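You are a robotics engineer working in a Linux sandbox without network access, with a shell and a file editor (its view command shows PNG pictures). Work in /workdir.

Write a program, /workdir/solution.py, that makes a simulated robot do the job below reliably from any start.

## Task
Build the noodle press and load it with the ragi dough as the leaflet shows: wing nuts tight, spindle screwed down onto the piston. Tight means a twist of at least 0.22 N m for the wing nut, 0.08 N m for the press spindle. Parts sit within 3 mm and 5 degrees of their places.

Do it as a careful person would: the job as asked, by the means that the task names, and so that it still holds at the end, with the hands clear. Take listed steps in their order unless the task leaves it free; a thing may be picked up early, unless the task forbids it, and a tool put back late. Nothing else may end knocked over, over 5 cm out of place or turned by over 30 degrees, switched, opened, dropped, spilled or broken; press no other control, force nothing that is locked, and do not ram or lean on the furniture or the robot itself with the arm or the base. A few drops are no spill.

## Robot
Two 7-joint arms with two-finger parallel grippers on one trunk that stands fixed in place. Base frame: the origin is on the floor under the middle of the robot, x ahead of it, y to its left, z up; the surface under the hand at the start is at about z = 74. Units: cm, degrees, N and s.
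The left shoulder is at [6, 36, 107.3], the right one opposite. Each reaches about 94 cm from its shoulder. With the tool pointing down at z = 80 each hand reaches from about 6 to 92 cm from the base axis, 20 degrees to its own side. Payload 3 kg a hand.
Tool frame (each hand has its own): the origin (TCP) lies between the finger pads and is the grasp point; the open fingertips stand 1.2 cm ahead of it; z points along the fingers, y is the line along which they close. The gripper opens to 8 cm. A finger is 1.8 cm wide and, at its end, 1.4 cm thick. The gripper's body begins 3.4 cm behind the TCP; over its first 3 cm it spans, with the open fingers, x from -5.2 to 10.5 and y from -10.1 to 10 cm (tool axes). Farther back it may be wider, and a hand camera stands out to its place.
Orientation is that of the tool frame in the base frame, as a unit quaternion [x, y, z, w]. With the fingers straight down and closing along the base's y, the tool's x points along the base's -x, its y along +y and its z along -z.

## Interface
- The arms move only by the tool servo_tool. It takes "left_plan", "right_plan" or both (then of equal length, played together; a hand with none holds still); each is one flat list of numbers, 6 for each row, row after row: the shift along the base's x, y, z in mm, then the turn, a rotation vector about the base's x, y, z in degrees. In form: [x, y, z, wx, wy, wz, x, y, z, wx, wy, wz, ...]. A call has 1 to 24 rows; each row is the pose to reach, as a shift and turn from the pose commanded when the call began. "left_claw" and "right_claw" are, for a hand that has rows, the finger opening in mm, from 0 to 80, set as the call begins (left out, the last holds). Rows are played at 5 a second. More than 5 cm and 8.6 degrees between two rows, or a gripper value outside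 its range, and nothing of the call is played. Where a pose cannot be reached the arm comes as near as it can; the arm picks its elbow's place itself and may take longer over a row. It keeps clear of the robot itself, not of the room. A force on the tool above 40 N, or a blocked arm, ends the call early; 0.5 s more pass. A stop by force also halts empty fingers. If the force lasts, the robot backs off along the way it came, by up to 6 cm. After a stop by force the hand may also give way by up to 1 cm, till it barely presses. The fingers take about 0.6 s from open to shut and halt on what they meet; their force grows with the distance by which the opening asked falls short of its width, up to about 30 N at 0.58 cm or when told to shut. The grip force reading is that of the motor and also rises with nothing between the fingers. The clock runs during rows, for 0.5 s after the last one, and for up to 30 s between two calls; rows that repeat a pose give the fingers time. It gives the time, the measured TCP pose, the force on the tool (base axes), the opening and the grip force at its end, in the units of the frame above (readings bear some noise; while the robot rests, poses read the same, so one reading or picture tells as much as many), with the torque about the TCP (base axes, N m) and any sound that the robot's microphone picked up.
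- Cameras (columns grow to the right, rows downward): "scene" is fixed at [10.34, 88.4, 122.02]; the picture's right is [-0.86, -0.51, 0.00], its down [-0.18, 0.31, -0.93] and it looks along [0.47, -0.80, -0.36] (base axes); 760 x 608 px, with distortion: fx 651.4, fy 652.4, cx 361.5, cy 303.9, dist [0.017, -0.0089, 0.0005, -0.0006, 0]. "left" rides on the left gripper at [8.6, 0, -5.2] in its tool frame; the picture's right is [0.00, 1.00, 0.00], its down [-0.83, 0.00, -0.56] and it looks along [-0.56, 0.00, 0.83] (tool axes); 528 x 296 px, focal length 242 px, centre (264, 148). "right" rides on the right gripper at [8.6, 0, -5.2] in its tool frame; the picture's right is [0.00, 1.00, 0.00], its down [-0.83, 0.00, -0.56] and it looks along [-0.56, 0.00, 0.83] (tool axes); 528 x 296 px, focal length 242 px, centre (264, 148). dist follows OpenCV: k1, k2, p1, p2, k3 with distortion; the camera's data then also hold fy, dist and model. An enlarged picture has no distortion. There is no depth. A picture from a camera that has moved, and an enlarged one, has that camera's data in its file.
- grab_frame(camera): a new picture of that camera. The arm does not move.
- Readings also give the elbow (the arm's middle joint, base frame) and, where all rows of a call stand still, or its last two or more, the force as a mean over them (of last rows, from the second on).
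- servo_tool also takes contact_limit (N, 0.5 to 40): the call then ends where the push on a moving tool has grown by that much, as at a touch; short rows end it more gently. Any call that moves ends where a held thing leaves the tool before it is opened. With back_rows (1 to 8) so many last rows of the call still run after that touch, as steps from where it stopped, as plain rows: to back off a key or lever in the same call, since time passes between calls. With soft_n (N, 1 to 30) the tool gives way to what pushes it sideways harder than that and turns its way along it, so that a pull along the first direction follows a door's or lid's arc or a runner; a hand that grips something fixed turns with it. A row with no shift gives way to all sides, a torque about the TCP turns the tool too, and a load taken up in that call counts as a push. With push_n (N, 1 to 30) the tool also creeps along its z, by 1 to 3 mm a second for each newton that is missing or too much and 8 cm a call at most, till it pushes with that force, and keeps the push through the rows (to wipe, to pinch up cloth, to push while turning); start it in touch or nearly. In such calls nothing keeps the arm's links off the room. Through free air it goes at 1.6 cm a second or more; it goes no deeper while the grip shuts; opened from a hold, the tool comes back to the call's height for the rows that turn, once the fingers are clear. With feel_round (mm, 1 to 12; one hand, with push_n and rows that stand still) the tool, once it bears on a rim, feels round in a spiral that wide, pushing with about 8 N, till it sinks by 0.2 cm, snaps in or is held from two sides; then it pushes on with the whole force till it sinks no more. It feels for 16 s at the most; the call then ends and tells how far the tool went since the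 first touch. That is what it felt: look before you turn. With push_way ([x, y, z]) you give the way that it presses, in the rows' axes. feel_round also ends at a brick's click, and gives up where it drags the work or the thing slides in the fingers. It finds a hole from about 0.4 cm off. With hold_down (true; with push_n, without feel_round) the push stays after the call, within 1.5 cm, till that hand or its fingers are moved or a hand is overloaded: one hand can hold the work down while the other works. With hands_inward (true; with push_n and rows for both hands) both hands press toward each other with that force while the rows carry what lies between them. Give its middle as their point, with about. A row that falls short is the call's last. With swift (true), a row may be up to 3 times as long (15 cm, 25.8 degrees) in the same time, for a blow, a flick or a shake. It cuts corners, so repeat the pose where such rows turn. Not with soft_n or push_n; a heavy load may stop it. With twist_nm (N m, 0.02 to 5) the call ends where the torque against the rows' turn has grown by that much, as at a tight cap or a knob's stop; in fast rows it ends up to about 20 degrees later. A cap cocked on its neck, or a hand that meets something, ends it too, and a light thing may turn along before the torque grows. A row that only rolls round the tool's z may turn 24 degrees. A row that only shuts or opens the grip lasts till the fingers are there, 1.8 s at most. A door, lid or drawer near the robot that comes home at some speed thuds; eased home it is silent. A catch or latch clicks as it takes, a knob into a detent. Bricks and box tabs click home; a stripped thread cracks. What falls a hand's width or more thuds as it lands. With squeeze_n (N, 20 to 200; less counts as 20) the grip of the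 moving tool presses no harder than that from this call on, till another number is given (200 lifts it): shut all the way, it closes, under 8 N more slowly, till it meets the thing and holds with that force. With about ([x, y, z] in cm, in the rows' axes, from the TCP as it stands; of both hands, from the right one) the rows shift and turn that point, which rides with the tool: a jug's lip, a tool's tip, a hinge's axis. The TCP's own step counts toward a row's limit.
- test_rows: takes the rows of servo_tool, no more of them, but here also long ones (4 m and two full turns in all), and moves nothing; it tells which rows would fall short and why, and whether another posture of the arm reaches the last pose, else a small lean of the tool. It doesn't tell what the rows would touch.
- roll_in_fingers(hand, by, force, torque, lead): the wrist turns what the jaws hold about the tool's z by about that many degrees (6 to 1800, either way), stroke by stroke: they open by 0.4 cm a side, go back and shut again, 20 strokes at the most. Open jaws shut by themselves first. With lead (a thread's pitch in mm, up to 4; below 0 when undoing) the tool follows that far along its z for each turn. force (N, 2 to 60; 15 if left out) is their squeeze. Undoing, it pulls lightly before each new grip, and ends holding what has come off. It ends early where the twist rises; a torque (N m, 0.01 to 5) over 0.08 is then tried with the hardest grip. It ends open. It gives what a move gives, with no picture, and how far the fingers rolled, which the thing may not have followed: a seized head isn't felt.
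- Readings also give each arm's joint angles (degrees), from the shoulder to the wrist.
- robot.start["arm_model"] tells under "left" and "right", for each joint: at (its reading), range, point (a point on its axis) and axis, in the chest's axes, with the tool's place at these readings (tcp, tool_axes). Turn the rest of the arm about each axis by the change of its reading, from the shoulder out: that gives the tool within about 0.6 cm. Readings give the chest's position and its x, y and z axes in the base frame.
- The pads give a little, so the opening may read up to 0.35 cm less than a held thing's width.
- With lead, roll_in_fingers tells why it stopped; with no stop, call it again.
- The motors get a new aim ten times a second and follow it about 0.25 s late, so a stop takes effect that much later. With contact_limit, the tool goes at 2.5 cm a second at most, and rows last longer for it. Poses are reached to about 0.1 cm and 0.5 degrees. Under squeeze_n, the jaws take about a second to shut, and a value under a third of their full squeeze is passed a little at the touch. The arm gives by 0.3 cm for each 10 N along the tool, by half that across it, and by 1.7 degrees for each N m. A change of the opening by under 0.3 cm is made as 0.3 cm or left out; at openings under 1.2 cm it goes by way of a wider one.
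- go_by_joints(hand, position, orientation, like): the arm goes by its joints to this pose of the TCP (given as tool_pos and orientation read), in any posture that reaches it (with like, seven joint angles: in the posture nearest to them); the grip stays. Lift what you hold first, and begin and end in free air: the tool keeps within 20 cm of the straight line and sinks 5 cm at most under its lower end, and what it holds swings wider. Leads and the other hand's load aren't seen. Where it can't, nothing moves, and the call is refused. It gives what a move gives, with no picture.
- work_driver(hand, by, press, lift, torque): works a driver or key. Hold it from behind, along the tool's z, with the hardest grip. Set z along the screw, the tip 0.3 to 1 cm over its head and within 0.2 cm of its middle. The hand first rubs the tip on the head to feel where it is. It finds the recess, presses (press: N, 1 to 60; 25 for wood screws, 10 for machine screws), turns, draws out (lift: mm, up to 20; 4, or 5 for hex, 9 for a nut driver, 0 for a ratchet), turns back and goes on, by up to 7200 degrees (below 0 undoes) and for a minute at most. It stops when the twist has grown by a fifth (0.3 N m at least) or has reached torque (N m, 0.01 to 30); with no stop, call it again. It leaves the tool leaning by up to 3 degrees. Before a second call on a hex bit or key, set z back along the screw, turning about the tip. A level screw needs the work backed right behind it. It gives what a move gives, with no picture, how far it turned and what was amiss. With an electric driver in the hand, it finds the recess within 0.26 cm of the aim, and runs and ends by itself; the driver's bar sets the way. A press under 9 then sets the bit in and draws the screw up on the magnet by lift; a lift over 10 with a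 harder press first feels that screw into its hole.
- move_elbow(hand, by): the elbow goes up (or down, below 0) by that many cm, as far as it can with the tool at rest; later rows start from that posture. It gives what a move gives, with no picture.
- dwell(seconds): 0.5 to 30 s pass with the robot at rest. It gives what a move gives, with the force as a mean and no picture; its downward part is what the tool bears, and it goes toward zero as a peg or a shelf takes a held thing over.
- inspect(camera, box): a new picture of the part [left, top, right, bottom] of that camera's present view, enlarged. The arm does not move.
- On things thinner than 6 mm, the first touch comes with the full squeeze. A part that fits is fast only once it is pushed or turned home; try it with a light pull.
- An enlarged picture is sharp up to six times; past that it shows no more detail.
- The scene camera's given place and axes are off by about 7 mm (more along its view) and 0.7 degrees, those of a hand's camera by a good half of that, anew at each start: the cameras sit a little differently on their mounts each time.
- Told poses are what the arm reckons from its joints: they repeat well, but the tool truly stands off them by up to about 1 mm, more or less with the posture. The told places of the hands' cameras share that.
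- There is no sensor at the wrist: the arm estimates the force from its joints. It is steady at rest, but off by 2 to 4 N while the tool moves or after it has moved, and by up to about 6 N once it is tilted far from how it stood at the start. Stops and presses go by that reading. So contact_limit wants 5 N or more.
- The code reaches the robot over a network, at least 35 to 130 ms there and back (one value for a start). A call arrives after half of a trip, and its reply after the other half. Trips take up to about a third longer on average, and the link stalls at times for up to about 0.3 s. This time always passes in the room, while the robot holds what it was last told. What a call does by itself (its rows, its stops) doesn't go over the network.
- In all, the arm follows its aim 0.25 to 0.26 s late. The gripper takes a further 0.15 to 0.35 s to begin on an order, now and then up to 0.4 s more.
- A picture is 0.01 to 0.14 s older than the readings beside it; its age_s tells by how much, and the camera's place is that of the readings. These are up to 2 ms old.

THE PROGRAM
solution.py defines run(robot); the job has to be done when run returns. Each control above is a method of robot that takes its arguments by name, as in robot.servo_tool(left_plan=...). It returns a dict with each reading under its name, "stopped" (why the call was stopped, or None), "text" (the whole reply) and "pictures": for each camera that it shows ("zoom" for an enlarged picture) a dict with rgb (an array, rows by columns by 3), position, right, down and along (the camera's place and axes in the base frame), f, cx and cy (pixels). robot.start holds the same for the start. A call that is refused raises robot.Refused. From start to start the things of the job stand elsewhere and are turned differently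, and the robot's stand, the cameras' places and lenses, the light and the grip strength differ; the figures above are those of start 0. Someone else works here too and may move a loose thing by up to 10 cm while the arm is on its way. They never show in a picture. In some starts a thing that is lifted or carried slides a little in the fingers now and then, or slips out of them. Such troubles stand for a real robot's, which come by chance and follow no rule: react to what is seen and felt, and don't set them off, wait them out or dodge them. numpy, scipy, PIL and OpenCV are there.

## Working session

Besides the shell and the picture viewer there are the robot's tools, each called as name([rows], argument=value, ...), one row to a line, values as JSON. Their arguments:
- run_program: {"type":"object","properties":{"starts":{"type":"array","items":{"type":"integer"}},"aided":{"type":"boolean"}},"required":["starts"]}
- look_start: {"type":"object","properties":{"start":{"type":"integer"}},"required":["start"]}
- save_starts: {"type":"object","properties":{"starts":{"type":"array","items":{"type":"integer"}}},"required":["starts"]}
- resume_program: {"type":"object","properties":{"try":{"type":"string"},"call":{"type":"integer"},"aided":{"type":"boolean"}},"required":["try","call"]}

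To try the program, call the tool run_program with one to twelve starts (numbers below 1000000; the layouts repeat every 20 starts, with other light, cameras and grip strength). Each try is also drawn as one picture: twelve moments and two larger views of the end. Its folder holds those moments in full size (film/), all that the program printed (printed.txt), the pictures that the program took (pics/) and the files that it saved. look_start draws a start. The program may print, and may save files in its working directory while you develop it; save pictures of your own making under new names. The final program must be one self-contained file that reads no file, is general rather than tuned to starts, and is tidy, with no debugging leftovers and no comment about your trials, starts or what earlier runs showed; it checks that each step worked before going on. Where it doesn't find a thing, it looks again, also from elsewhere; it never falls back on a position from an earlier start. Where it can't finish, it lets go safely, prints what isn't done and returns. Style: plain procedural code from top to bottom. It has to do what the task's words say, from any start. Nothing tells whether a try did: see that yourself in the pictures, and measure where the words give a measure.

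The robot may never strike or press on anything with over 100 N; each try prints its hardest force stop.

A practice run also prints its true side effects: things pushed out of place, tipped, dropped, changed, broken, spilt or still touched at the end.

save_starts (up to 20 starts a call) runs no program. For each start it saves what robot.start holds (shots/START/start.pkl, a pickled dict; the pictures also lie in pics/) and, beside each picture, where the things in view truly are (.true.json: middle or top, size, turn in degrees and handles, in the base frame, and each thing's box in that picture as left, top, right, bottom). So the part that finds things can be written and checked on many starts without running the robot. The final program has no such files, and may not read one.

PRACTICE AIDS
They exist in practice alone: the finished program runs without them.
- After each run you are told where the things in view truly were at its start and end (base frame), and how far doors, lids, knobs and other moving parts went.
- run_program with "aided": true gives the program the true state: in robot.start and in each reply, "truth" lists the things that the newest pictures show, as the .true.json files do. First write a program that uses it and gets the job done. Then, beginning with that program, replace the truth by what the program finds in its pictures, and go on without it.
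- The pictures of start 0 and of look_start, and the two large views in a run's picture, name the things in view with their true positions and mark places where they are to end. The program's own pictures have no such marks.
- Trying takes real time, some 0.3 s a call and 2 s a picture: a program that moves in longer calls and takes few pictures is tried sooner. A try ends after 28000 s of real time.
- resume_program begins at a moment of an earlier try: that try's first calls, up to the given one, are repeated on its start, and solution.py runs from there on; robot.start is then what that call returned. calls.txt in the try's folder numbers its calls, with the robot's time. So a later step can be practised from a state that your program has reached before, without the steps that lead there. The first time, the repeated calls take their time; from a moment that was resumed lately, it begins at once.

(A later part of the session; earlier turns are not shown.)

```bash
cd /workdir && cat src/e_move.py src/f_survey.py
```

```text
# ---------------------------------------------------------------- moving and looking

SHOULDERS = {"left": np.array([6, 36, 107.3]), "right": np.array([6, -36, 107.3])}
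SIDE = {"left": 1, "right": -1}
CAMERA = shift(8.6, 0, -5.2) @ turn(y=-34.26) @ turn(z=90)
TRAVEL = 22.0
HIGH = 35.0


def command(name, **arguments):
    reply = getattr(state["robot"], name)(**arguments)
    state["reading"] = {**state["reading"], **reply}
    return reply


def tool(hand):
    pose = shift(*state["reading"][hand + "_tool_pos"])
    pose[:3, :3] = Rotation.from_quat(state["reading"][hand + "_orientation"]).as_matrix()
    return pose


def gap(hand):
    return state["reading"][hand + "_finger_gap"]


def tips(hand):
    return np.vstack([solid["corners"] for solid in fingers(gap(hand))])


def differs(a, b, length, angle):
    return np.linalg.norm(a[:3, 3] - b[:3, 3]) > length or np.linalg.norm(rotation_vector(inverse(a) @ b)) > angle


def aim(hand):
    """The pose that the arm was last sent to, from which rows count."""
    sent = state["aim"].get(hand)
    return tool(hand) if sent is None or differs(sent, tool(hand), 0.5, 2.5) else sent


def nearest_on(poses, pose):
    """The pose on the way through some poses that comes nearest to a given one."""
    way = [shift(*(b - a)[:3, 3] * t) @ a @ turn(*rotation_vector(inverse(a) @ b) * t)
           for a, b in zip(poses, poses[1:]) for t in np.linspace(0, 1, 21)]
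    return min(way, key=lambda other: np.linalg.norm((other - pose)[:3] * [10, 10, 10, 1]))


def plan_of(hand, poses):
    """Poses as rows for the robot. A turn of over half a circle goes on the same way round."""
    start, rows = aim(hand), [np.zeros(6)]
    for pose in poses:
        short = rotation_vector(pose @ inverse(start))
        angles = min(short, short - 360 * unit(short), key=lambda vector: np.linalg.norm(vector - rows[-1][3:]))
        rows.append(np.r_[10 * (pose[:3, 3] - start[:3, 3]), angles])
    return {hand + "_plan": [round(float(value), 3) for value in np.ravel(rows[1:])]}


def play(hand, poses, opening=None, **options):
    """Sends a hand through poses in one call. Gives why it was stopped, or None."""
    start = aim(hand)
    if opening is not None:
        options[hand + "_claw"] = float(np.clip(10 * opening, 0, 80))
    stopped = command("servo_tool", **plan_of(hand, poses), **options).get("stopped")
    state["aim"][hand] = nearest_on([start, *poses], tool(hand)) if stopped else poses[-1]
    if stopped and "row's line" not in stopped:
        state["aim"][hand] = None
    return stopped


def wrist_turn(hand, pose):
    """How far the last joint stands from the middle of its range, roughly, with the tool at this pose."""
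    return wrap(heading(pose[:3, 1]) - 90 - heading(pose[:3, 3] - SHOULDERS[hand]) + 45 * SIDE[hand])


def path(hand, start, end, step=4.0, angle=7.5, least=1):
    """Poses along a straight line, turning the way round that the wrist allows."""
    sweep = heading(end[:3, 3] - SHOULDERS[hand]) - heading(start[:3, 3] - SHOULDERS[hand])
    yaw = wrist_turn(hand, end) - wrist_turn(hand, start) + sweep
    rest = rotation_vector(inverse(start) @ turn(z=-yaw) @ end)
    offset = end[:3, 3] - start[:3, 3]
    count = int(np.ceil(max(least, np.linalg.norm(offset) / step, np.hypot(yaw, np.linalg.norm(rest)) / angle)))
    spin = shift(*-start[:3, 3]) @ start
    return [shift(*(start[:3, 3] + offset * t)) @ turn(z=yaw * t) @ spin @ turn(*(rest * t))
            for t in np.arange(1, count + 1) / count]


def path_through(hand, targets, step, angle=7.5):
    poses = [aim(hand)]
    for target in targets:
        poses += path(hand, poses[-1], target, step, angle)
    return poses[1:]


def move(hand, *targets, step=4.0, opening=None, **options):
    """Moves a hand along straight lines through the targets. Gives why it was stopped, or None."""
    poses = path_through(hand, [*targets, targets[-1]], step)
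    for begin in range(0, len(poses), 22):
        rows = poses[begin:begin + 22]
        if differs(aim(hand), rows[0], 4.8, 8.4):
            rows[:1] = path(hand, aim(hand), rows[0], step=4.5, angle=8.2)
        stopped = play(hand, rows, opening, **options) if len(rows) <= 24 else "out of reach"
        if stopped:
            return stopped
    return "out of reach" if differs(tool(hand), targets[-1], 0.8, 4) else None


def raised(pose, height):
    """The pose, moved straight up to at least this height over the table."""
    return shift(z=max(0.0, state["table"] + height - pose[2, 3])) @ pose


def clear_height(pose, points, margin, floor):
    """The height over the table at which the tool has these points of its own clear above all that is near them."""
    cloud, points = state["cloud"], apply(pose, points)
    middle = (points.min(0) + points.max(0))[:2] / 2
    near = np.linalg.norm(cloud[:, :2] - middle, axis=1) < np.linalg.norm(points[:, :2] - middle, axis=1).max() + margin
    return (cloud[near, 2] - state["table"] + 1.7).max(initial=floor) + pose[2, 3] - points[:, 2].min()


def outside(places):
    """How far level places lie outside the part of the table on which things were seen."""
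    return (places @ state["room"][:, :2].T + state["room"][:, 2]).max(-1)


def way_round(hand, start, end, radius):
    """Level places from one pose to another that keep a load of this radius over bare table where they can."""
    ends = np.array([start[:2, 3], end[:2, 3]])
    low, high = ends.min(0) - 26, ends.max(0) + 26
    grid = np.stack(np.meshgrid(*(np.arange(a, b + 2, 2.0) for a, b in zip(low, high)), indexing="ij"), -1)
    reach = np.linalg.norm(grid - SHOULDERS[hand][:2], axis=2)
    toll = (np.clip(radius + 3 - cKDTree(state["cloud"][:, :2]).query(grid)[0], 0, 4)
            + 3 * np.clip(radius + 12 - np.linalg.norm(grid - the("base")["pose"][:2, 3], axis=2), 0, None)
            + np.maximum(0, outside(grid) + 4) ** 2 / 2
            + 20 * np.maximum(0, np.maximum(29 - reach, reach - 73)))
    cell, goal = (tuple(np.round((point - low) / 2).astype(int)) for point in ends)
    steps = 2 * np.hypot(*np.mgrid[-1:2, -1:2])
    total = np.full(toll.shape, np.inf)
    total[goal] = 0
    for _ in range(2 * sum(toll.shape)):
        total = np.minimum(total, grey_erosion(total, structure=-steps, mode="constant", cval=np.inf) + toll)
    total, places = np.pad(total, 1, constant_values=np.inf), [ends[0]]
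    while cell != goal:
        around = total[cell[0]:cell[0] + 3, cell[1]:cell[1] + 3] + np.where(steps, steps, np.inf)
        cell = tuple(np.add(cell, np.unravel_index(around.argmin(), (3, 3))) - 1)
        places.append(grid[cell])
    return uniform_filter1d(np.array([*places, ends[1]]), 3, axis=0, mode="nearest")


def swing(hand, target):
    """Goes by the joints to high over a target. This puts the elbow on top and unwinds the shoulder."""
    move(hand, raised(aim(hand), HIGH))
    offset = (target[:3, 3] - SHOULDERS[hand])[:2]
    reach = float(np.clip(np.linalg.norm(offset), 32, 66))
    place = (*SHOULDERS[hand][:2] + reach * unit(offset), state["table"] + HIGH + 2)
    pose = pointing_down(place, heading(target[:3, 1]) - 90)
    posture = [-SIDE[hand] * heading(offset), 1.9 * (reach - 55), 0, 120, 0, 65, SIDE[hand] * wrist_turn(hand, pose) - 45]
    try:
        command("go_by_joints", hand=hand, position=pose[:3, 3].tolist(), like=posture,
                orientation=Rotation.from_matrix(pose[:3, :3]).as_quat().tolist())
        state["aim"][hand] = None
    except state["robot"].Refused:
        trace('REFUSED swing',hand,desc(aim(hand)),desc(pose),__import__('sys').exc_info()[1]) #D
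        move(hand, pose)


def park(hand):
    pose = pointing_down((28, 60 * SIDE[hand], state["table"] + HIGH), 20 * SIDE[hand])
    if differs(tool(hand), pose, 4, 10):
        swing(hand, pose)


def approach(hand, target):
    """Makes this the working hand, with the other one out of its way, and swings it near a far target if it is empty."""
    if state["working"] != hand:
        park(HANDS[hand == "left"])
        state["working"] = hand
    wound = abs(state["reading"][hand + "_joint angles"][2]) > 25
    if not state["held"] and (wound or distance(tool(hand), target) > 22):
        swing(hand, target)


def low_way(hand, target, load):
    """Tool poses that take a load toward a target round other things, and no higher than it takes to clear them."""
    start, solids = aim(hand), HAND_BODY + fingers(gap(hand))
    places = way_round(hand, start, target, np.linalg.norm(apply(start, load)[:, :2] - start[:2, 3], axis=1).max())
    poses = [start, *path(hand, start, target, least=len(places))]
    along = [np.interp(np.linspace(0, 1, len(poses)), np.linspace(0, 1, len(places)), line) for line in places.T]
    poses = [shift(*(place - pose[:3, 3])) @ pose for place, pose in zip(np.c_[*along, [state["table"]] * len(poses)], poses)]
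    heights = [clear_height(pose, np.vstack([tips(hand), load]), 2, 2.6) for pose in poses]
    before, after = (max(0.3, clearance(hand, pose, solids, state["cloud"]) - 0.2) for pose in (start, target))
    for i, pose in enumerate(poses):
        margin = min(1.5, before + 0.15 * i, after + 0.15 * (len(poses) - 1 - i))
        while heights[i] < TRAVEL and clearance(hand, shift(z=heights[i]) @ pose, solids, state["cloud"]) < margin:
            heights[i] += 1.5
    return [shift(z=height) @ pose for pose, height in zip(poses, maximum_filter1d(heights, 3))]


def high_way(hand, target):
    """Tool poses that take an empty hand straight toward a target, above all that is on the way."""
    poses = [aim(hand), *path(hand, aim(hand), target)]
    height = max(max(clear_height(pose, tips(hand), 2, 9.5), clear_height(pose, HAND_CORNERS, 1 + lean(pose) / 5, 9.5))
                 for pose in poses) if state["things"] else HIGH
    return [raised(pose, height) for pose in poses]


def travel(hand, target, opening=None, load=None):
    """Goes up, across and down to a pose. Gives why it stopped, or None."""
    approach(hand, target)
    state["cloud"] = cloud_of([thing for thing in state["things"] if thing is not state["held"]])
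    poses = high_way(hand, target) if load is None else low_way(hand, target, load)
    if load is not None: trace('way',' '.join('%.0f'%(p[2,3]-state['table']) for p in poses)) #D
    stopped = move(hand, *poses, step=4.2 if load is None else 3.0, opening=opening)
    if abs(state["reading"][hand + "_joint angles"][2]) > 45: trace('elbow',state["reading"][hand + "_joint angles"],state["reading"][hand + "_elbow"],arm_joints(hand, aim(hand))[1]) #D
    return move(hand, target, step=3.0) if stopped in (None, "out of reach") else stopped


def set_fingers(hand, opening):
    """Opens or shuts the fingers, and goes on with it if a stop has halted them."""
    for _ in range(3):
        if not play(hand, [aim(hand)] * 3, opening):
            break


def photograph(hand, point=None, size=None):
    """A picture from a hand's camera: all of its view, or enlarged to this size round a point."""
    if point is None:
        raw = command("grab_frame", camera=hand)["pictures"][hand]
    else:
        lens = state["lens"][hand]
        local = apply(inverse(tool(hand) @ CAMERA @ state["mount"][hand]), point)
        whole = np.array(lens["rgb"].shape[1::-1])
        half = whole / 2 * np.clip(size * lens["f"] / max(local[2], 1) / whole[1], 1 / 6, 1)
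        middle = np.clip([lens["cx"], lens["cy"]] + lens["f"] * local[:2] / max(local[2], 1), half, whole - half)
        corners = [int(round(value)) for value in (*(middle - half), *(middle + half))]
        raw = command("inspect", camera=hand, box=corners)["pictures"]["zoom"]
    picture = prepared(raw, hand)
    picture["blockers"] = [({"solids": fingers(gap(hand), 0.15), "middle": np.zeros(3), "radius": 9}, tool(hand))]
    return picture


def viewpoint(point, away, yaw, slant):
    """The tool pose from which its camera looks at a point from this far away, slanted from the vertical."""
    pose = pointing_down((0, 0, 0), yaw, 34.26 - slant) @ CAMERA
    return shift(*(np.asarray(point) - pose[:3, 3] - away * pose[:3, 2])) @ pose @ inverse(CAMERA)


# ---------------------------------------------------------------- keeping clear

def arm_joints(hand, pose):
    """Where the wrist and the elbow will be, roughly, with the tool at this pose."""
    shoulder, back = SHOULDERS[hand], pose[:3, 3] - 20.7 * pose[:3, 2]
    wrist = back
    for _ in range(2):
        line = wrist - shoulder
        length = np.linalg.norm(line)
        along = (length ** 2 + 32.7 ** 2 - 39.3 ** 2) / (2 * length)
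        elbow = shoulder + along * unit(line) + np.sqrt(max(0, 32.7 ** 2 - along ** 2)) * unit(np.cross(line, np.cross([0, 0, 1], line)))
        wrist = back + 8.8 * unit(np.cross(pose[:3, 2], np.cross(elbow - back, pose[:3, 2])))
    return wrist, elbow


def spare_reach(hand, pose):
    return 72 - np.linalg.norm(arm_joints(hand, pose)[0] - SHOULDERS[hand])


def wrist_bend(hand, pose):
    """How far the last joint but one bends the tool down from the forearm, roughly, with the tool at this pose."""
    across = unit(np.cross(UP, pose[:3, 3] - SHOULDERS[hand]))
    line = pose[:3, 3] - 20.7 * pose[:3, 2] + 8.8 * np.cross(across, pose[:3, 2]) - SHOULDERS[hand]
    length = np.linalg.norm(line)
    forearm = np.arccos(min(1.0, (length ** 2 + 39.3 ** 2 - 32.7 ** 2) / (2 * length * 39.3)))
    return np.degrees(np.arctan2(np.cross(line, pose[:3, 2]) @ across, line @ pose[:3, 2]) - forearm) - 12


def reachable(hand, pose, margin=2.0):
    if any(hand == other and not differs(pose, far, 3, 25) for other, far in state["beyond"]):
        return False
    return margin < spare_reach(hand, pose) < 51 and abs(wrist_turn(hand, pose)) < 140 and wrist_bend(hand, pose) > -24


def confirmed(hand, *poses):
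    """Asks the robot whether a hand gets to these poses in turn, from above. One that it doesn't is remembered."""
    approach(hand, poses[0])
    targets = [raised(aim(hand), 12)]
    for pose in poses:
        targets += [raised(pose, 12), pose, raised(pose, 12)]
        if "fall short" in command("test_rows", **plan_of(hand, path_through(hand, targets, 200, 90)))["text"]:
            state["beyond"].append((hand, pose))
            return False
    return True


def gap_to_line(points, a, b):
    part = np.clip((points - a) @ (b - a) / ((b - a) @ (b - a) + 1e-9), 0, 1)
    return np.linalg.norm(points - a - part[:, None] * (b - a), axis=1)


def cloud_of(things):
    return np.vstack([np.zeros((0, 3)), *(apply(thing["pose"], CLOUDS[thing["kind"]]) for thing in things)])


def clearance(hand, pose, solids, cloud):
    """The least distance, up to 2 cm, of a hand and forearm from the table and from a cloud of points.

    It counts the way straight down to the pose as well. The fingers may come close to the table.
    """
    least = min(2.0, *(apply(pose, solid["corners"])[:, 2].min() - state["table"] + 0.3 for solid in HAND_BODY))
    wrist, elbow = arm_joints(hand, pose)
    bulge = wrist - 8.5 * SIDE[hand] * unit(np.cross(pose[:3, 2], elbow - wrist))
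    least = min(least, min(wrist[2], bulge[2]) - 7 - state["table"])
    if least < 0.15:
        return float(least)
    high = cloud[cloud[:, 2] > min(wrist[2], bulge[2]) - 12]
    head = pose[:3, 3] - 24 * pose[:3, 2]
    for ends in ((wrist, bulge), (wrist, head), (wrist, elbow), (bulge, elbow)) if len(high) else ():
        least = min(least, gap_to_line(high, *ends).min() - 5.5 - lean(pose) / 15)
    near = cloud[np.linalg.norm(cloud[:, :2] - (pose[:3, 3] - 8 * pose[:3, 2])[:2], axis=1) < 14 + 0.2 * lean(pose)]
    for rise in (0, 1.5, 3, 5, 8):
        local = apply(inverse(shift(z=rise) @ pose), near[near[:, 2] > pose[2, 3] + rise - 4])
        for solid in solids:
            inside = ((local > solid["corners"].min(0) - least) & (local < solid["corners"].max(0) + least)).all(1)
            if inside.any():
                least = min(least, gap_to(solid, local[inside]).min())
        if least < 0:
            break
    return float(least)


# ---------------------------------------------------------------- getting to know the table

def survey(offset=0.0):
    """Pictures of the whole table from above, by both hands."""
    pictures = []
    rows = [(30, 0, 35), (37, 14, 29), (41, 25, 29), (42, 37, 29)]
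    for hand, ys in (("right", (0, -28)), ("left", (56, 28))):
        for y in ys:
            for x, slant, size in rows:
                eye = np.array([x, y + offset, state["table"] + 47])
                pose = viewpoint(eye, 0, 0, slant)
                travel(hand, pose, opening=8)
                pictures.append(photograph(hand, apply(pose @ CAMERA, [0, 0, 47]), size))
            rows.reverse()
    return pictures


def sight_base(picture, guess, reach, sweep):
    """Fits the base to one picture: its disc first, then its rods, turned by up to sweep from the guess."""
    starts = [slid([picture], DISC, shift(z=rise) @ guess, reach) for rise in (-1, -0.5, 0, 0.5, 1)]
    pose = max((fit([picture], DISC, start, [1, 1, 1, 0.1, 0.1, 0.01], 0.4) for start in starts), key=share_of)[0]
    nudges = np.array([(x, y, 0) for x in (-0.12, 0, 0.12) for y in (-0.12, 0, 0.12)])
    turned = [best_shift([picture], POSTS, pose @ turn(z=yaw), nudges, 0.15) for yaw in np.arange(-sweep, sweep, 1.5)]
    pose = max(turned, key=share_of)[0]
    return max((fit([picture], SHAPES["base"], pose, [1, 1, 1, 0.5, 0.5, 5], reach) for reach in (0.3, 0.7)), key=share_of)


def calibrate_hand(hand, base):
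    """Looks at the base from several sides to learn how the hand's camera sits. Gives the base's pose."""
    middle = base[:3, 3] + [0, 0, 8.5]
    ahead = heading(middle - SHOULDERS[hand])
    pictures = []
    for yaw, slant in ((0, 34), (-55, 42), (55, 42), (90, 25), (-90, 25), (0, 8), (0, 50)):
        poses = [viewpoint(middle, away, ahead + yaw, slant) for away in (31, 35, 40)]
        poses = [pose for pose in poses if reachable(hand, pose, 2) and pose[2, 3] > state["table"] + 22]
        if poses:
            travel(hand, poses[0])
            pictures.append(photograph(hand, middle, 25))
    fits = [sight_base(picture, base, 1.8, 60) for picture in pictures]
    for _ in range(2):
        good = [(picture, pose) for picture, (pose, share) in zip(pictures, fits)
                if share > max(0.6, max(map(share_of, fits)) - 0.12)]
        if not good:
            return None
        base = calibrate(hand, good)
        fits = [fit([picture], SHAPES["base"], base, [0.3, 0.3, 0.3, 0.2, 0.2, 1], 0.3) for picture in pictures]
    trace('calib',hand,len(good),len(pictures),' | '.join(str(np.r_[(inverse(base)@p)[:3,3],q]) for p,q in fits)) #D
    return base


def missing(kind):
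    return COUNTS.get(kind, 1) - sum(thing["kind"] == kind for thing in state["things"])


def take_stock(pictures, thorough):
    """Adds to the known things what is still missing and shows in the pictures."""
    for kind in filter(missing, RESTS):
        for share, pose in find(pictures, kind, state["things"], rests=RESTS[kind][:None if thorough else 1])[:missing(kind)]:
            trace(kind,desc(pose),'%.2f'%share) #D
            if share > 0.45:
                state["things"].append({"kind": kind, "pose": pose, "missed": []})
                if kind in HOLDERS:
                    state["things"].append({"kind": HOLDERS[kind], "pose": shift(*pose[:2, 3], state["table"])})


def find_base(pictures):
    """Adds the press base to the known things, and calibrates both hands' cameras on it."""
    seen = [item for picture in pictures for item in candidates(picture, "base", RESTS["base"][0], WORK_AREA)]
    base = max(seen, key=first, default=(0, None))[1]
    for hand in reversed(HANDS):
        base = None if base is None else calibrate_hand(hand, base)
        if base is not None: trace(hand,'mount',desc(state['mount'][hand]),'base',desc(base)) #D
    if base is not None:
        state["things"].append({"kind": "base", "pose": base, "place": np.eye(4)})


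def get_to_know():
    """Finds the things on the table, looking again from elsewhere while some are missing. Says whether all were found."""
    for offset in (0, 12, -12):
        pictures = survey(offset)
        if missing("base"):
            find_base(pictures)
        if not missing("base"):
            take_stock(pictures, thorough=offset != 0)
        if not any(map(missing, RESTS)):
            places = [thing["pose"][:2, 3] for thing in state["things"]]
            state["room"] = ConvexHull(places).equations
            return True
    print("Not found:", ", ".join(filter(missing, RESTS)))
    return False
```

```bash
cd /workdir && cat src/g_grip.py; sed -n 1,300p src/h_steps.py
```

```text
# ---------------------------------------------------------------- choosing grips

# For parts gripped from above across their axis: the height of the grip and their width there.
ACROSS = {"leg": (5.0, 2.3), "sleeve": (5.5, 1.8), "barrel": (5.6, 5.46), "die": (1.6, 4.72), "dough": (2.7, 3.84),
          "piston": (3.0, 1.56), "head plate": (2.15, 3.4)}
# For parts that lie on their side: the same, and how far from upright they may be let go.
SIDEWAYS = {"leg": (4.5, 2.3, 0), "sleeve": (5.2, 1.8, 0), "barrel": (4.6, 5.46, 0), "dough": (2.0, 3.84, 10),
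            "piston": (2.3, 1.56, 26), "wing nut": (1.55, 4.14, 26), "spindle": (5.3, 1.4, 0)}
REVERSIBLE = ("leg", "sleeve", "dough")
SYMMETRY = {"cradle": 120, "head plate": 120, "wing nut": 180, "spindle": 180}
PLAY = 1.6


def grips(kind):
    """The tool poses, in a part's own frame, in which it goes into the press, each with the width between the pads."""
    if kind in ACROSS:
        height, width = ACROSS[kind]
        return [(pointing_down((0, 0, height), yaw), width) for yaw in range(0, SYMMETRY.get(kind, 15), 15)]
    if kind == "dish":
        return [(shift(4.78, 0, 2.25) @ turn(y=24) @ pointing_down((0, 0, 0), side), 0.3) for side in (90, -90)]
    if kind == "cradle":
        return [(turn(z=a) @ pointing_down((3.4, 0, 1.3), side), 1.2) for a in (45, 60, 75) for side in (90, -90)]
    if kind == "wing nut":
        return [(pointing_down((0, 0, 1.55), 0), 1.76)]
    return [(pointing_down((0, 0, SPINDLE_BAR + 0.3), 0), 1.96)]


def alike(kind, pose):
    """All the poses in which a part looks as it does in this one."""
    return [pose @ turn(z=a) for a in range(0, 360, SYMMETRY.get(kind, 15))]


def reversed_pose(kind, pose):
    return pose @ shift(z=2 * SHAPES[kind]["middle"][2]) @ turn(x=180)


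def stood(pose, short=0.0):
    """The pose, turned the shortest way until its z axis is this far from pointing up."""
    angle = np.degrees(np.arccos(np.clip(pose[2, 2], -1, 1))) - short
    return shift(*pose[:3, 3]) @ turn(*unit(np.cross(pose[:3, 2], UP)) * angle) @ shift(*-pose[:3, 3]) @ pose


def rested(kind, pose, spot):
    """The pose, shifted to rest on the table with its middle over a spot. An upright spindle rests in its block."""
    corners = apply(pose, np.vstack([solid["corners"] for solid in SHAPES[kind]["solids"]]))
    floor = state["table"] + (SOCKET if kind == "spindle" and lean(pose) < 45 else 0)
    return shift(*(spot - middle_of(kind, pose)[:2]), floor - corners[:, 2].min()) @ pose


def merit(hand, pose, opening, cloud):
    """How good a tool pose is: its clearance, less for a stretched arm or a wrist turned far. Below zero it won't do."""
    if not reachable(hand, pose) or not reachable(hand, raised(pose, TRAVEL), 1):
        return -1.0
    room = clearance(hand, pose, HAND_BODY + fingers(opening), cloud) - 0.15
    ahead = wrap(heading(pose[:3, 1]) - 90 - heading(pose[:3, 3] - SHOULDERS[hand]))
    ease = (1 - abs(ahead) / 720) * np.clip((spare_reach(hand, pose) - 1.5) / 7, 0.05, 1)
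    return room if room < 0 else min(room, 1.5) * ease


def best_pose(hand, poses, opening, cloud):
    return max(((merit(hand, pose, opening, cloud), pose) for pose in poses), key=first, default=(-1.0, None))


def route(kind, place, seat, cloud):
    """The best way to take an upright part straight to its seat: hand, tool poses at both ends and width. Or None."""
    options = []
    for hand in HANDS:
        for grip, width in grips(kind):
            near, start = best_pose(hand, [pose @ grip for pose in alike(kind, place)], width + PLAY, cloud)
            ends = [shift(z=0.6) @ raised(pose @ grip, LOWEST.get(kind, 0)) for pose in alike(kind, seat)]
            far, end = best_pose(hand, ends, width + 1, cloud) if near > 0 else (-1, None)
            options.append((min(near, far) * (near + far + 4), hand, start, end, width))
    best = max(options, key=first)
    return best[1:] if best[0] > 0 else None


def finger_height(pose, opening):
    return min(apply(pose, solid["corners"])[:, 2].min() for solid in fingers(opening)) - state["table"]


def side_grips(kind, pose):
    """Grips on a part that lies or leans: a cost, the tool pose, the width, and the part with its upper end named."""
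    height, width, _ = SIDEWAYS[kind]
    length = 1.45 if kind == "wing nut" else 2 * SHAPES[kind]["middle"][2]
    ends = [pose, reversed_pose(kind, pose)] if kind in REVERSIBLE else [pose]
    pinches = [(abs(roll) / 30, end, height, yaw, roll, width)
               for end in ends for yaw in (0, 180) for roll in ((0,) if kind == "wing nut" else (0, 18, -18))]
    if length < 8 - PLAY and kind != "dough":
        pinches += [(0.5 + abs(skew) / 50, pose, length / 2, yaw + skew, 0, length + abs(skew) / 40)
                    for yaw in (90, -90) for skew in (0, 14, -14, 28, -28) if abs(skew) * length < 100]
    for cost, end, level, yaw, roll, span in pinches:
        over = pointing_down(apply(end, [0, 0, level]), heading(end[:3, 2]) + yaw) @ turn(x=roll)
        for tilt, back in product((0, -13, 13, -23, 23, -37, 37, -46, 46), (0.3, 0.7)):
            start = over @ turn(y=tilt) @ shift(z=-back)
            lift = max(0.0, 0.15 - finger_height(start, span + PLAY))
            if lift + back < 0.95:
                yield cost + abs(tilt) / 500 + (back - 0.3) / 2, shift(z=lift) @ start, span, end


def holds(kind, pose):
    """Ways to take a part and set it down again: a cost, the tool pose, the width, and how the part is let go."""
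    if pose[2, 2] > 0.8:
        return [(abs(tilt) / 40, shift(z=abs(tilt) / 90) @ same @ grip @ turn(y=tilt), width, 0, pose)
                for grip, width in grips(kind) for same in alike(kind, pose) for tilt in (0, -14, 14, -26, 26, 40)]
    if kind not in SIDEWAYS:
        return []
    return [(cost + (2 if short == 90 else short / 100), start, width, short, end)
            for cost, start, width, end in side_grips(kind, pose)
            for short in (0, 10, 18, 26, 90) if short == 90 or short <= SIDEWAYS[kind][2] and width == SIDEWAYS[kind][1]]


def free_spots(thing, cloud):
    """Places on the table, the best first: roomy, far from its edge, near the thing and in easy reach of the press's arm."""
    spots = np.array(list(product(np.arange(*WORK_AREA[:2], 1.5), np.arange(*WORK_AREA[2:], 1.5))))
    spots = spots[outside(spots) < 0]
    room = cKDTree(cloud[:, :2]).query(spots)[0] - SHAPES[thing["kind"]]["radius"]
    reach = np.linalg.norm(spots - SHOULDERS[HANDS[int(the("base")["pose"][1, 3] < 0)]][:2], axis=1)
    cost = (0.3 * np.maximum(np.abs(reach - 56), 14) + 0.15 * np.linalg.norm(spots - thing["pose"][:2, 3], axis=1)
            - np.minimum(np.minimum(room, 9), 4 - outside(spots)))
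    chosen = []
    for i in np.argsort(cost):
        if room[i] > 1.5 and all(np.linalg.norm(spots[i] - spot) > 5 for spot in chosen):
            chosen.append(spots[i])
    return chosen[:30]


def resting_place(hand, thing, grip, lie, width, seat=None):
    """The tool pose that sets a part down, tilted as it is in lie, where it can be taken on to its seat. Or None."""
    kind, around = thing["kind"], cloud_of(others_than(thing))
    upright = lean(lie) < 45
    for spot in [the("block")["pose"][:2, 3]] if kind == "spindle" and upright else free_spots(thing, around):
        parts = [rested(kind, turn(z=yaw) @ lie, spot) for yaw in range(0, 360, 20)]
        parts = [part for part in parts if upright or abs(wrap(heading(part[:3, 2]) - 180)) < 30]
        good, end = best_pose(hand, [part @ inverse(grip) for part in parts], width + PLAY, around)
        if good > 0.05 and (seat is None or (route(kind, stood(end @ grip), seat, around) if upright
                                             else any(takes(kind, end @ grip, around, 45, 0.4)))):
            return end
    return None


def fits_table(kind, grip, lie, width):
    """Whether a hand stays off the table, and off the part itself, when it sets down a part that is tilted so."""
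    end = rested(kind, lie, np.zeros(2)) @ inverse(grip)
    return (apply(end, HAND_CORNERS)[:, 2].min() > state["table"] and finger_height(end, width) > 0.02
            and apply(end, [0, 0, -20.7])[2] > state["table"] + 8
            and gap_to(HAND_BODY[0], apply(grip, CLOUDS[kind])).min() > 0.2)


def takes(kind, pose, cloud, flattest=90, least=0.0):
    """The holds on a part that a hand has room for: a cost, hand, tool pose, width, grip and how the part is let go."""
    for cost, start, width, short, part in sorted(holds(kind, pose), key=first):
        grip, lie = inverse(start) @ part, stood(part, short)
        cost += max(0.0, lean(lie @ inverse(grip)) - 55) / 100
        for hand in HANDS if short <= flattest and fits_table(kind, grip, lie, width) else ():
            good = merit(hand, start, width + PLAY, cloud)
            if good > least:
                yield cost - min(good, 0.6) + (hand != state["working"]) / 100, hand, start, width, grip, lie


def relay(thing, seat):
    """A way to set a part down, upright if it can be, where it is easier to take: hand, tool poses and width. Or None."""
    options = islice(takes(thing["kind"], thing["pose"], cloud_of(apart_from(thing))), 40)
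    for cost, hand, start, width, grip, lie in sorted(options, key=first):
        end = resting_place(hand, thing, grip, lie, width, seat)
        if end is not None:
            trace('relay',thing["kind"],hand,'cost %.2f lean %.0f tool %.0f>%.0f width %.1f'%(cost,lean(lie),lean(start),lean(end),width),start[:3,3],end[:3,3]) #D
            thing["pose"] = start @ grip
            return hand, start, end, width
    return None


def way_out(thing):
    """A way to draw a part, under the shut fingertips, to where it can be taken: hand, tool pose and shift. Or None."""
    kind, around = thing["kind"], cloud_of(others_than(thing))
    points, nearest = apply(thing["pose"], CLOUDS[kind]), cKDTree(around).query
    top = points[points[:, 2] > points[:, 2].max() - 0.15].mean(0)
    pressed = rested(kind, stood(thing["pose"], 90), top[:2]) if thing["pose"][2, 2] < 0 else thing["pose"]
    poses = [pointing_down(top, yaw, tilt) @ shift(0.8 * np.sign(tilt), 0, -1.2)
             for yaw, tilt in product(range(0, 360, 15), (0, 12, -12, 24, -24, 36, 48))]
    starts = [(merit(hand, pose, 0, around) * (1 - lean(pose) / 70), hand, pose) for hand in HANDS for pose in poses]
    starts = [start[1:] for start in sorted(starts, key=first, reverse=True)[:30] if start[0] > 0]
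    offsets = [turn(z=way)[:3, 0] * length for way in range(0, 360, 15) for length in (4, 7, 10, 14, 19)]
    offsets = [offset for offset in offsets if outside((top + offset)[:2]) < max(2, outside(top[:2]) - 3)]
    for offset in sorted(offsets, key=lambda offset: 0.3 * np.linalg.norm(offset) - nearest(top + offset)[0]):
        steps = [offset * t for t in np.linspace(0, 1, 2 + int(np.linalg.norm(offset) / 2))]
        gaps = [nearest(points + step)[0].min() for step in steps]
        for hand, pose in starts if min(gaps[1:]) > min(gaps[0], 0.8) else ():
            if all(merit(hand, shift(*step) @ pose, 0, around) > 0 for step in steps[::-1]):
                if any(takes(kind, shift(*offset) @ pressed, around, 90, 0.4)):
                    return hand, pose, offset
                break
    return None


# ---------------------------------------------------------------- finding parts again

def close_up(hand, kind, pose):
    return photograph(hand, middle_of(kind, pose), 2 * SHAPES[kind]["radius"] + 2)


def views_of(point, away, angles):
    """Pictures of a point from these (yaw, slant) angles, each by a hand that gets there, the working one first."""
    for yaw, slant in angles:
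        for hand in sorted(HANDS, key=lambda hand: hand != state["working"]):
            pose = viewpoint(point, away, heading(point - SHOULDERS[hand]) + yaw, slant)
            apart = np.linalg.norm((pose[:3, 3] - SHOULDERS[HANDS[hand == "left"]])[:2]) > 32
            if apart and reachable(hand, pose) and clearance(hand, pose, HAND_BODY + fingers(8), cloud_of(state["things"])) > 1.5:
                travel(hand, pose, opening=8)
                yield photograph(hand, point, 0.85 * away)
                break


def spot(thing, pictures, limits):
    """The likeliest pose of a part in pictures, with the share of its edges that were matched."""
    kind, best = thing["kind"], (0.0, None)
    others = [other for other in others_than(thing) if other["kind"] != HOLDERS.get(kind)]
    for search in (find, find_leaning):
        if best[0] < 0.7 and (search is find or len(pictures) < 8):
            found = [(share - 0.1 * sum(not differs(pose, old, 0.6, 20) for old in thing["missed"]), pose)
                     for share, pose in search(pictures, kind, others, limits) if outside(pose[:2, 3]) < 14]
            for share, pose in found[:3]: trace('spot',search.__name__,kind,middle_of(kind,pose),'lean %.0f'%lean(pose),'%.2f'%share) #D
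            best = max([best, *found], key=first)
    return best


def look_round(thing, place):
    """Looks for a part round a level place, from several sides. Gives its likeliest pose, with the share matched."""
    point = np.r_[place, state["table"]]
    pictures = list(views_of(point, 38, ((0, 12), (50, 30), (-50, 30), (0, 38))))
    return spot(thing, pictures, (place[0] - 15, place[0] + 15, place[1] - 17, place[1] + 17))


def look_for(thing):
    """Finds a part that isn't where it was: near there first, then all over the table. Says whether it did."""
    kind = thing["kind"]
    best = look_round(thing, thing["pose"][:2, 3])
    for offset in (0, 12, -12):
        if best[0] > 0.62:
            break
        share, pose = spot(thing, survey(offset), WORK_AREA)
        places = [pose[:2, 3]] if share > 0.3 else []
        for place in places + [the("base")["pose"][:2, 3]] * (offset == 0):
            if best[0] <= 0.62:
                best = max(best, look_round(thing, place), key=first)
    share, pose = best
    if share < 0.45:
        return False
    thing["pose"] = reversed_pose(kind, pose) if kind in REVERSIBLE and pose[2, 2] < -0.5 else pose
    if kind in HOLDERS and lean(pose) < 5 and abs(pose[2, 3] - state["table"] - RESTS[kind][0][0][2, 3]) < 0.25:
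        the(HOLDERS[kind])["pose"] = shift(*pose[:2, 3], state["table"])
    return True


def sight(hand, thing, reach):
    """Fits a loose part anew from where the hand is. Says whether it was there."""
    kind, known = thing["kind"], thing["pose"]
    picture = close_up(hand, kind, known)
    starts = [known, slid([picture], SHAPES[kind], known, reach)]
    pose, share = max((refined([picture], kind, start, others_than(thing), 0.25) for start in starts), key=share_of)
    trace('sight',kind,desc(inverse(known)@pose),'%.2f'%share); overlay(picture,[(SHAPES[kind],pose)],'sight '+kind) #D
    if share < 0.6 or share < 0.85 and not has_colour(picture, kind, pose):
        thing["missed"].append(known)
        return False
    if kind not in SYMMETRY:
        pose = shift(*pose[:3, 3] - known[:3, 3]) @ aligned(known, pose[:3, 2] if lean(known) > 30 else known[:3, 2])
    ray = middle_of(kind, pose) - camera(picture)[:3, 3]
    thing["pose"] = shift(*ray * (middle_of(kind, known) - middle_of(kind, pose))[2] / ray[2]) @ pose
    return True


# ---------------------------------------------------------------- carrying parts

def let_go(hand, opening, rise):
    set_fingers(hand, opening)
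    state["held"] = None
    move(hand, shift(z=rise) @ aim(hand), step=2)


def sight_held(hand):
    """Fits the held part to a new picture, as it may have slid or turned. Gives its pose and the share matched."""
    kind, grip, frame = state["held"]["kind"], state["grip"], tool(hand)
    picture = close_up(hand, kind, frame @ grip)
    form, freedom = SHAPES[kind], np.array([0.02, 0.1, 0.2, 2, 2, 2])
    if kind == "dough":
        form, freedom = PINCHED_DOUGH, freedom * [1, 0.3, 1, 0.1, 0.1, 0.1]
        grip = shift(*grip[:3, 3]) @ aligned(turn(x=180), grip[:3, 2])
    pose, share = fit([picture], form, frame @ grip, freedom, 0.4, frame, standing())
    if share < 0.8:
        slides = np.arange(0, 1.5, 0.1)[:, None] * (frame[:3, :3] @ unit(-frame[2, :3] * [1, 0, 1]))
        spins = range(-20, 21, 2) if kind in SYMMETRY else [0]
        starts = [best_shift([picture], form, frame @ turn(y=pivot) @ grip @ turn(z=spin), slides, 0.1)
                  for pivot in (0, -5, 5, -11, 11) for spin in spins]
        for start, _ in sorted(starts, key=share_of)[-4:]:
            other, more = fit([picture], form, start, freedom * [2, 1, 1, 2, 2, 2], 0.3, frame, standing())
            more -= 0.05 + 0.08 * np.linalg.norm(middle_of(kind, other) - middle_of(kind, frame @ grip))
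            if more > share:
                pose, share = other, more
    trace('held',kind,desc(inverse(frame)@pose@inverse(grip)),'%.2f'%share,'gap',gap(hand),true_error(kind,pose,frame)); overlay(picture,[(form,pose)],'held '+kind) #D
    return pose, share if kind != "dough" or has_colour(picture, kind, pose) else 0.0


def still_held(hand):
    """Looks how the part now sits in the fingers. Says whether it is still there; if not, the hand draws back."""
    thing = state["held"]
    felt = gap(hand) > 0.15 and (thing["kind"] == "dough" or state["reading"][hand + "_finger_force"] > 8)
    pose, share = sight_held(hand) if felt else (None, 0.0)
    if pose is None or thing["kind"] == "dough" and share < 0.5:
        thing["pose"] = shift(*middle_of(thing["kind"], tool(hand) @ state["grip"])[:2] - thing["pose"][:2, 3]) @ thing["pose"]
        let_go(hand, gap(hand) + 1, 4)
        return False
    state["grip"] = inverse(tool(hand)) @ pose
    return True


def pinch(hand, width):
    """Closes on something soft in short steps, and no farther than it takes to feel it."""
    for opening in width - np.array([0.28, 0.33, 0.38]):
        for more in (0.7, 0.34, 0):
            set_fingers(hand, opening + more)
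        squeezes = [command("dwell", seconds=0.5)[hand + "_finger_force"] for _ in range(4)]
        trace('pinch',opening,gap(hand),squeezes) #D
        if np.mean(squeezes) > 0.6:
            break


def come_near(hand, thing, start, opening):
    """Brings the fingers just over a part, sighting it on the way. Gives the start pose, moved with it, or None."""
    grip = inverse(start) @ thing["pose"]
    travel(hand, shift(z=7) @ start, opening=opening)
    if not sight(hand, thing, 0.9):
        return None
    move(hand, shift(z=2.5) @ thing["pose"] @ inverse(grip), step=2, contact_limit=12)
    return thing["pose"] @ inverse(grip) if sight(hand, thing, 0.3) else None


def draw_out(thing):
    """Draws a part that no grip fits over the table to a roomier spot. Says whether there was a way to try."""
    plan = None if thing["kind"] == "dough" else way_out(thing)
    if plan is None:
        return False
    hand, start, offset = plan
    trace('DRAG',hand,desc(start),'lean %.0f'%lean(start),offset) #D
    goal = come_near(hand, thing, start, 0) if confirmed(hand, start, shift(*offset) @ start) else None
    if goal is not None:
        move(hand, shift(z=0.5) @ goal, step=1, contact_limit=8)
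        move(hand, shift(z=-0.8) @ goal, step=0.15, contact_limit=6)
        show(hand,'on it %.2f'%(tool(hand)[2,3]-goal[2,3])) #D
        move(hand, shift(*offset) @ aim(hand), step=1.5, push_n=7, push_way=[0, 0, -1])
        show(hand,'drawn') #D
        state["aim"][hand] = None
        move(hand, shift(z=5) @ aim(hand), step=2)
        thing["pose"] = shift(*offset) @ thing["pose"]
    return look_for(thing)


def pick(hand, thing, start, width):
    """Takes a part with the tool at this pose and lifts it. Says whether it did."""
    goal = come_near(hand, thing, start, width + PLAY)
    if goal is None:
        return False
    lower(hand, goal, 0.5, (8, 12))
    if differs(tool(hand), goal, 0.3, 3):
        trace('short',desc(inverse(goal)@tool(hand)),state['reading'][hand+'_joint angles']) #D
        state["beyond"].append((hand, start))
        return False
    state.update(held=thing, grip=inverse(tool(hand)) @ thing["pose"], width=width)
    if thing["kind"] == "dough":
        pinch(hand, width)
    else:
        set_fingers(hand, 0)
    show(hand,'gripped') #D
    if not still_held(hand):
        return False
    move(hand, shift(z=3) @ aim(hand), step=1.5)
    return still_held(hand)


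def carry(hand, target):
    """Takes the held part to where the tool is at the target. Says whether it got there in the fingers."""
    for _ in range(3):
        stopped = travel(hand, target, load=apply(state["grip"], CLOUDS[state["held"]["kind"]]))
        if stopped:
            set_fingers(hand, None)
        if not still_held(hand):
            return False
        if not stopped:
            return True
    state["beyond"].append((hand, shift(z=-3) @ target))
    return False


def lined_up(seat, end):
    """The tool pose, turned much as the end pose is, that has the held part at a seat."""
    kind, grip = state["held"]["kind"], state["grip"]
    if kind in SYMMETRY:
        poses = alike(kind, seat)
    else:
        poses = [shift(*seat[:3, 3] - (end @ grip)[:3, 3]) @ aligned(end @ grip, seat[:3, 2])]
    return min((pose @ inverse(grip) for pose in poses), key=lambda pose: np.linalg.norm(rotation_vector(inverse(end) @ pose)))


def lower(hand, target, step, limits):
    """Lowers the tool to a pose, trying again more firmly after a stop. Says whether it came within 0.3 cm."""
    for limit in limits:
        if not move(hand, target, step=step, contact_limit=limit):
            break
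    return tool(hand)[2, 3] < target[2, 3] + 0.3


def wiggle(hand, goal):
    """Bears lightly on what stopped the held part and feels round the goal's axis for the way down."""
    level = tool(hand)[2, 3]
    centre = shift(z=level - 0.25 - goal[2, 3]) @ goal
    for radius in (0.06, 0.12, 0.2):
        play(hand, [shift(*point) @ centre for point in circle(radius)[::2]] + [centre])
        show(hand,'wiggle %.2f %.2f'%(radius,tool(hand)[2,3]-level)) #D
        if tool(hand)[2, 3] < level - 0.17:
            break


def thread_down(hand, bottom, entry):
    """Lowers the held part through an opening that it meets with the tool at this height. Says whether it went in."""
    inside = raised(bottom, entry - 1.6 - state["table"])
    for attempt in range(3):
        if attempt:
            show(hand,'stuck %.2f'%(tool(hand)[2,3]-entry)) #D
            wiggle(hand, bottom)
        if lower(hand, inside, 0.2, (8, 11)) and lower(hand, bottom, 0.6, (10, 14)):
            show(hand,'down %.2f'%(tool(hand)[2,3]-bottom[2,3])) #D
            return True
    return False


def into_block(hand, end):
    """Stands the held spindle in its block, with the tool turned much as the end pose is. Says whether it did."""
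    block, planned = the("block"), end @ state["grip"]
    depth = 2 * SHAPES["block"]["middle"][2] - SOCKET
    for _ in range(3):
        if not carry(hand, shift(z=depth + 1.5) @ lined_up(planned, end)):
            return False
        picture = close_up(hand, "block", block["pose"])
        block["pose"], _ = fit([picture], SHAPES["block"], block["pose"], [0.4, 0.4, 0.03, 0.03, 0.03, 0.03], 0.5,
                               blockers=[(SHAPES["spindle"], tool(hand) @ state["grip"])])
        trace('block',desc(block['pose']),_); overlay(picture,[(SHAPES['block'],block['pose'])],'block') #D
        planned = shift(*(block["pose"] - planned)[:2, 3]) @ planned
        goal = lined_up(planned, end)
        move(hand, shift(z=depth + 0.4) @ goal)
        if thread_down(hand, shift(z=0.1) @ goal, goal[2, 3] + depth):
            return True
    return False


def onto_table(hand, end):
    """Lowers the held part till it stands on the table, much as the end pose has it. Says whether it did."""
    planned = end @ state["grip"]
    if not carry(hand, shift(z=3) @ end):
        return False
    goal = lined_up(planned, end)
    move(hand, shift(z=0.6) @ goal, step=1.5, contact_limit=10)
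    if state["held"]["kind"] == "dough":
        return lower(hand, goal, 0.3, (6,))
    for limit in (6, 9):
        move(hand, shift(z=-0.7) @ goal, step=0.15, contact_limit=limit)
        if tool(hand)[2, 3] < goal[2, 3] + 0.15:
            break
    show(hand,'put %.2f'%(tool(hand)[2,3]-goal[2,3])) #D
    return tool(hand)[2, 3] < goal[2, 3] + 0.6


def set_down(hand, end):
    """Sets the held part down, much as the end pose has it, and lets it go. Says whether it did."""
    thing = state["held"]
    kind, upright = thing["kind"], lean(end @ state["grip"]) < 45
    if not (into_block if kind == "spindle" and upright else onto_table)(hand, end):
        state["beyond"].append((hand, end))
        return False
    pose = tool(hand) @ state["grip"]
    pose = stood(pose) if upright else pose
    thing["pose"] = rested(kind, pose, middle_of(kind, pose)[:2])
    let_go(hand, state["width"] + PLAY, 4)
    return True


def put_back(hand):
    """Frees a hand of the part that it still holds: at a free spot if it can, else on what is under it."""
    thing = state["held"]
    shorts = {0, SIDEWAYS[thing["kind"]][2], 90} if thing["kind"] in SIDEWAYS else {0}
    for _ in range(6):
        now = tool(hand) @ state["grip"]
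        lies = [stood(now, short) for short in sorted(shorts, key=lambda short: abs(short - lean(now)))]
        ends = (resting_place(hand, thing, state["grip"], lie, state["width"])
                for lie in lies if fits_table(thing["kind"], state["grip"], lie, state["width"]))
        end = next((end for end in ends if end is not None), None)
        if end is None:
```

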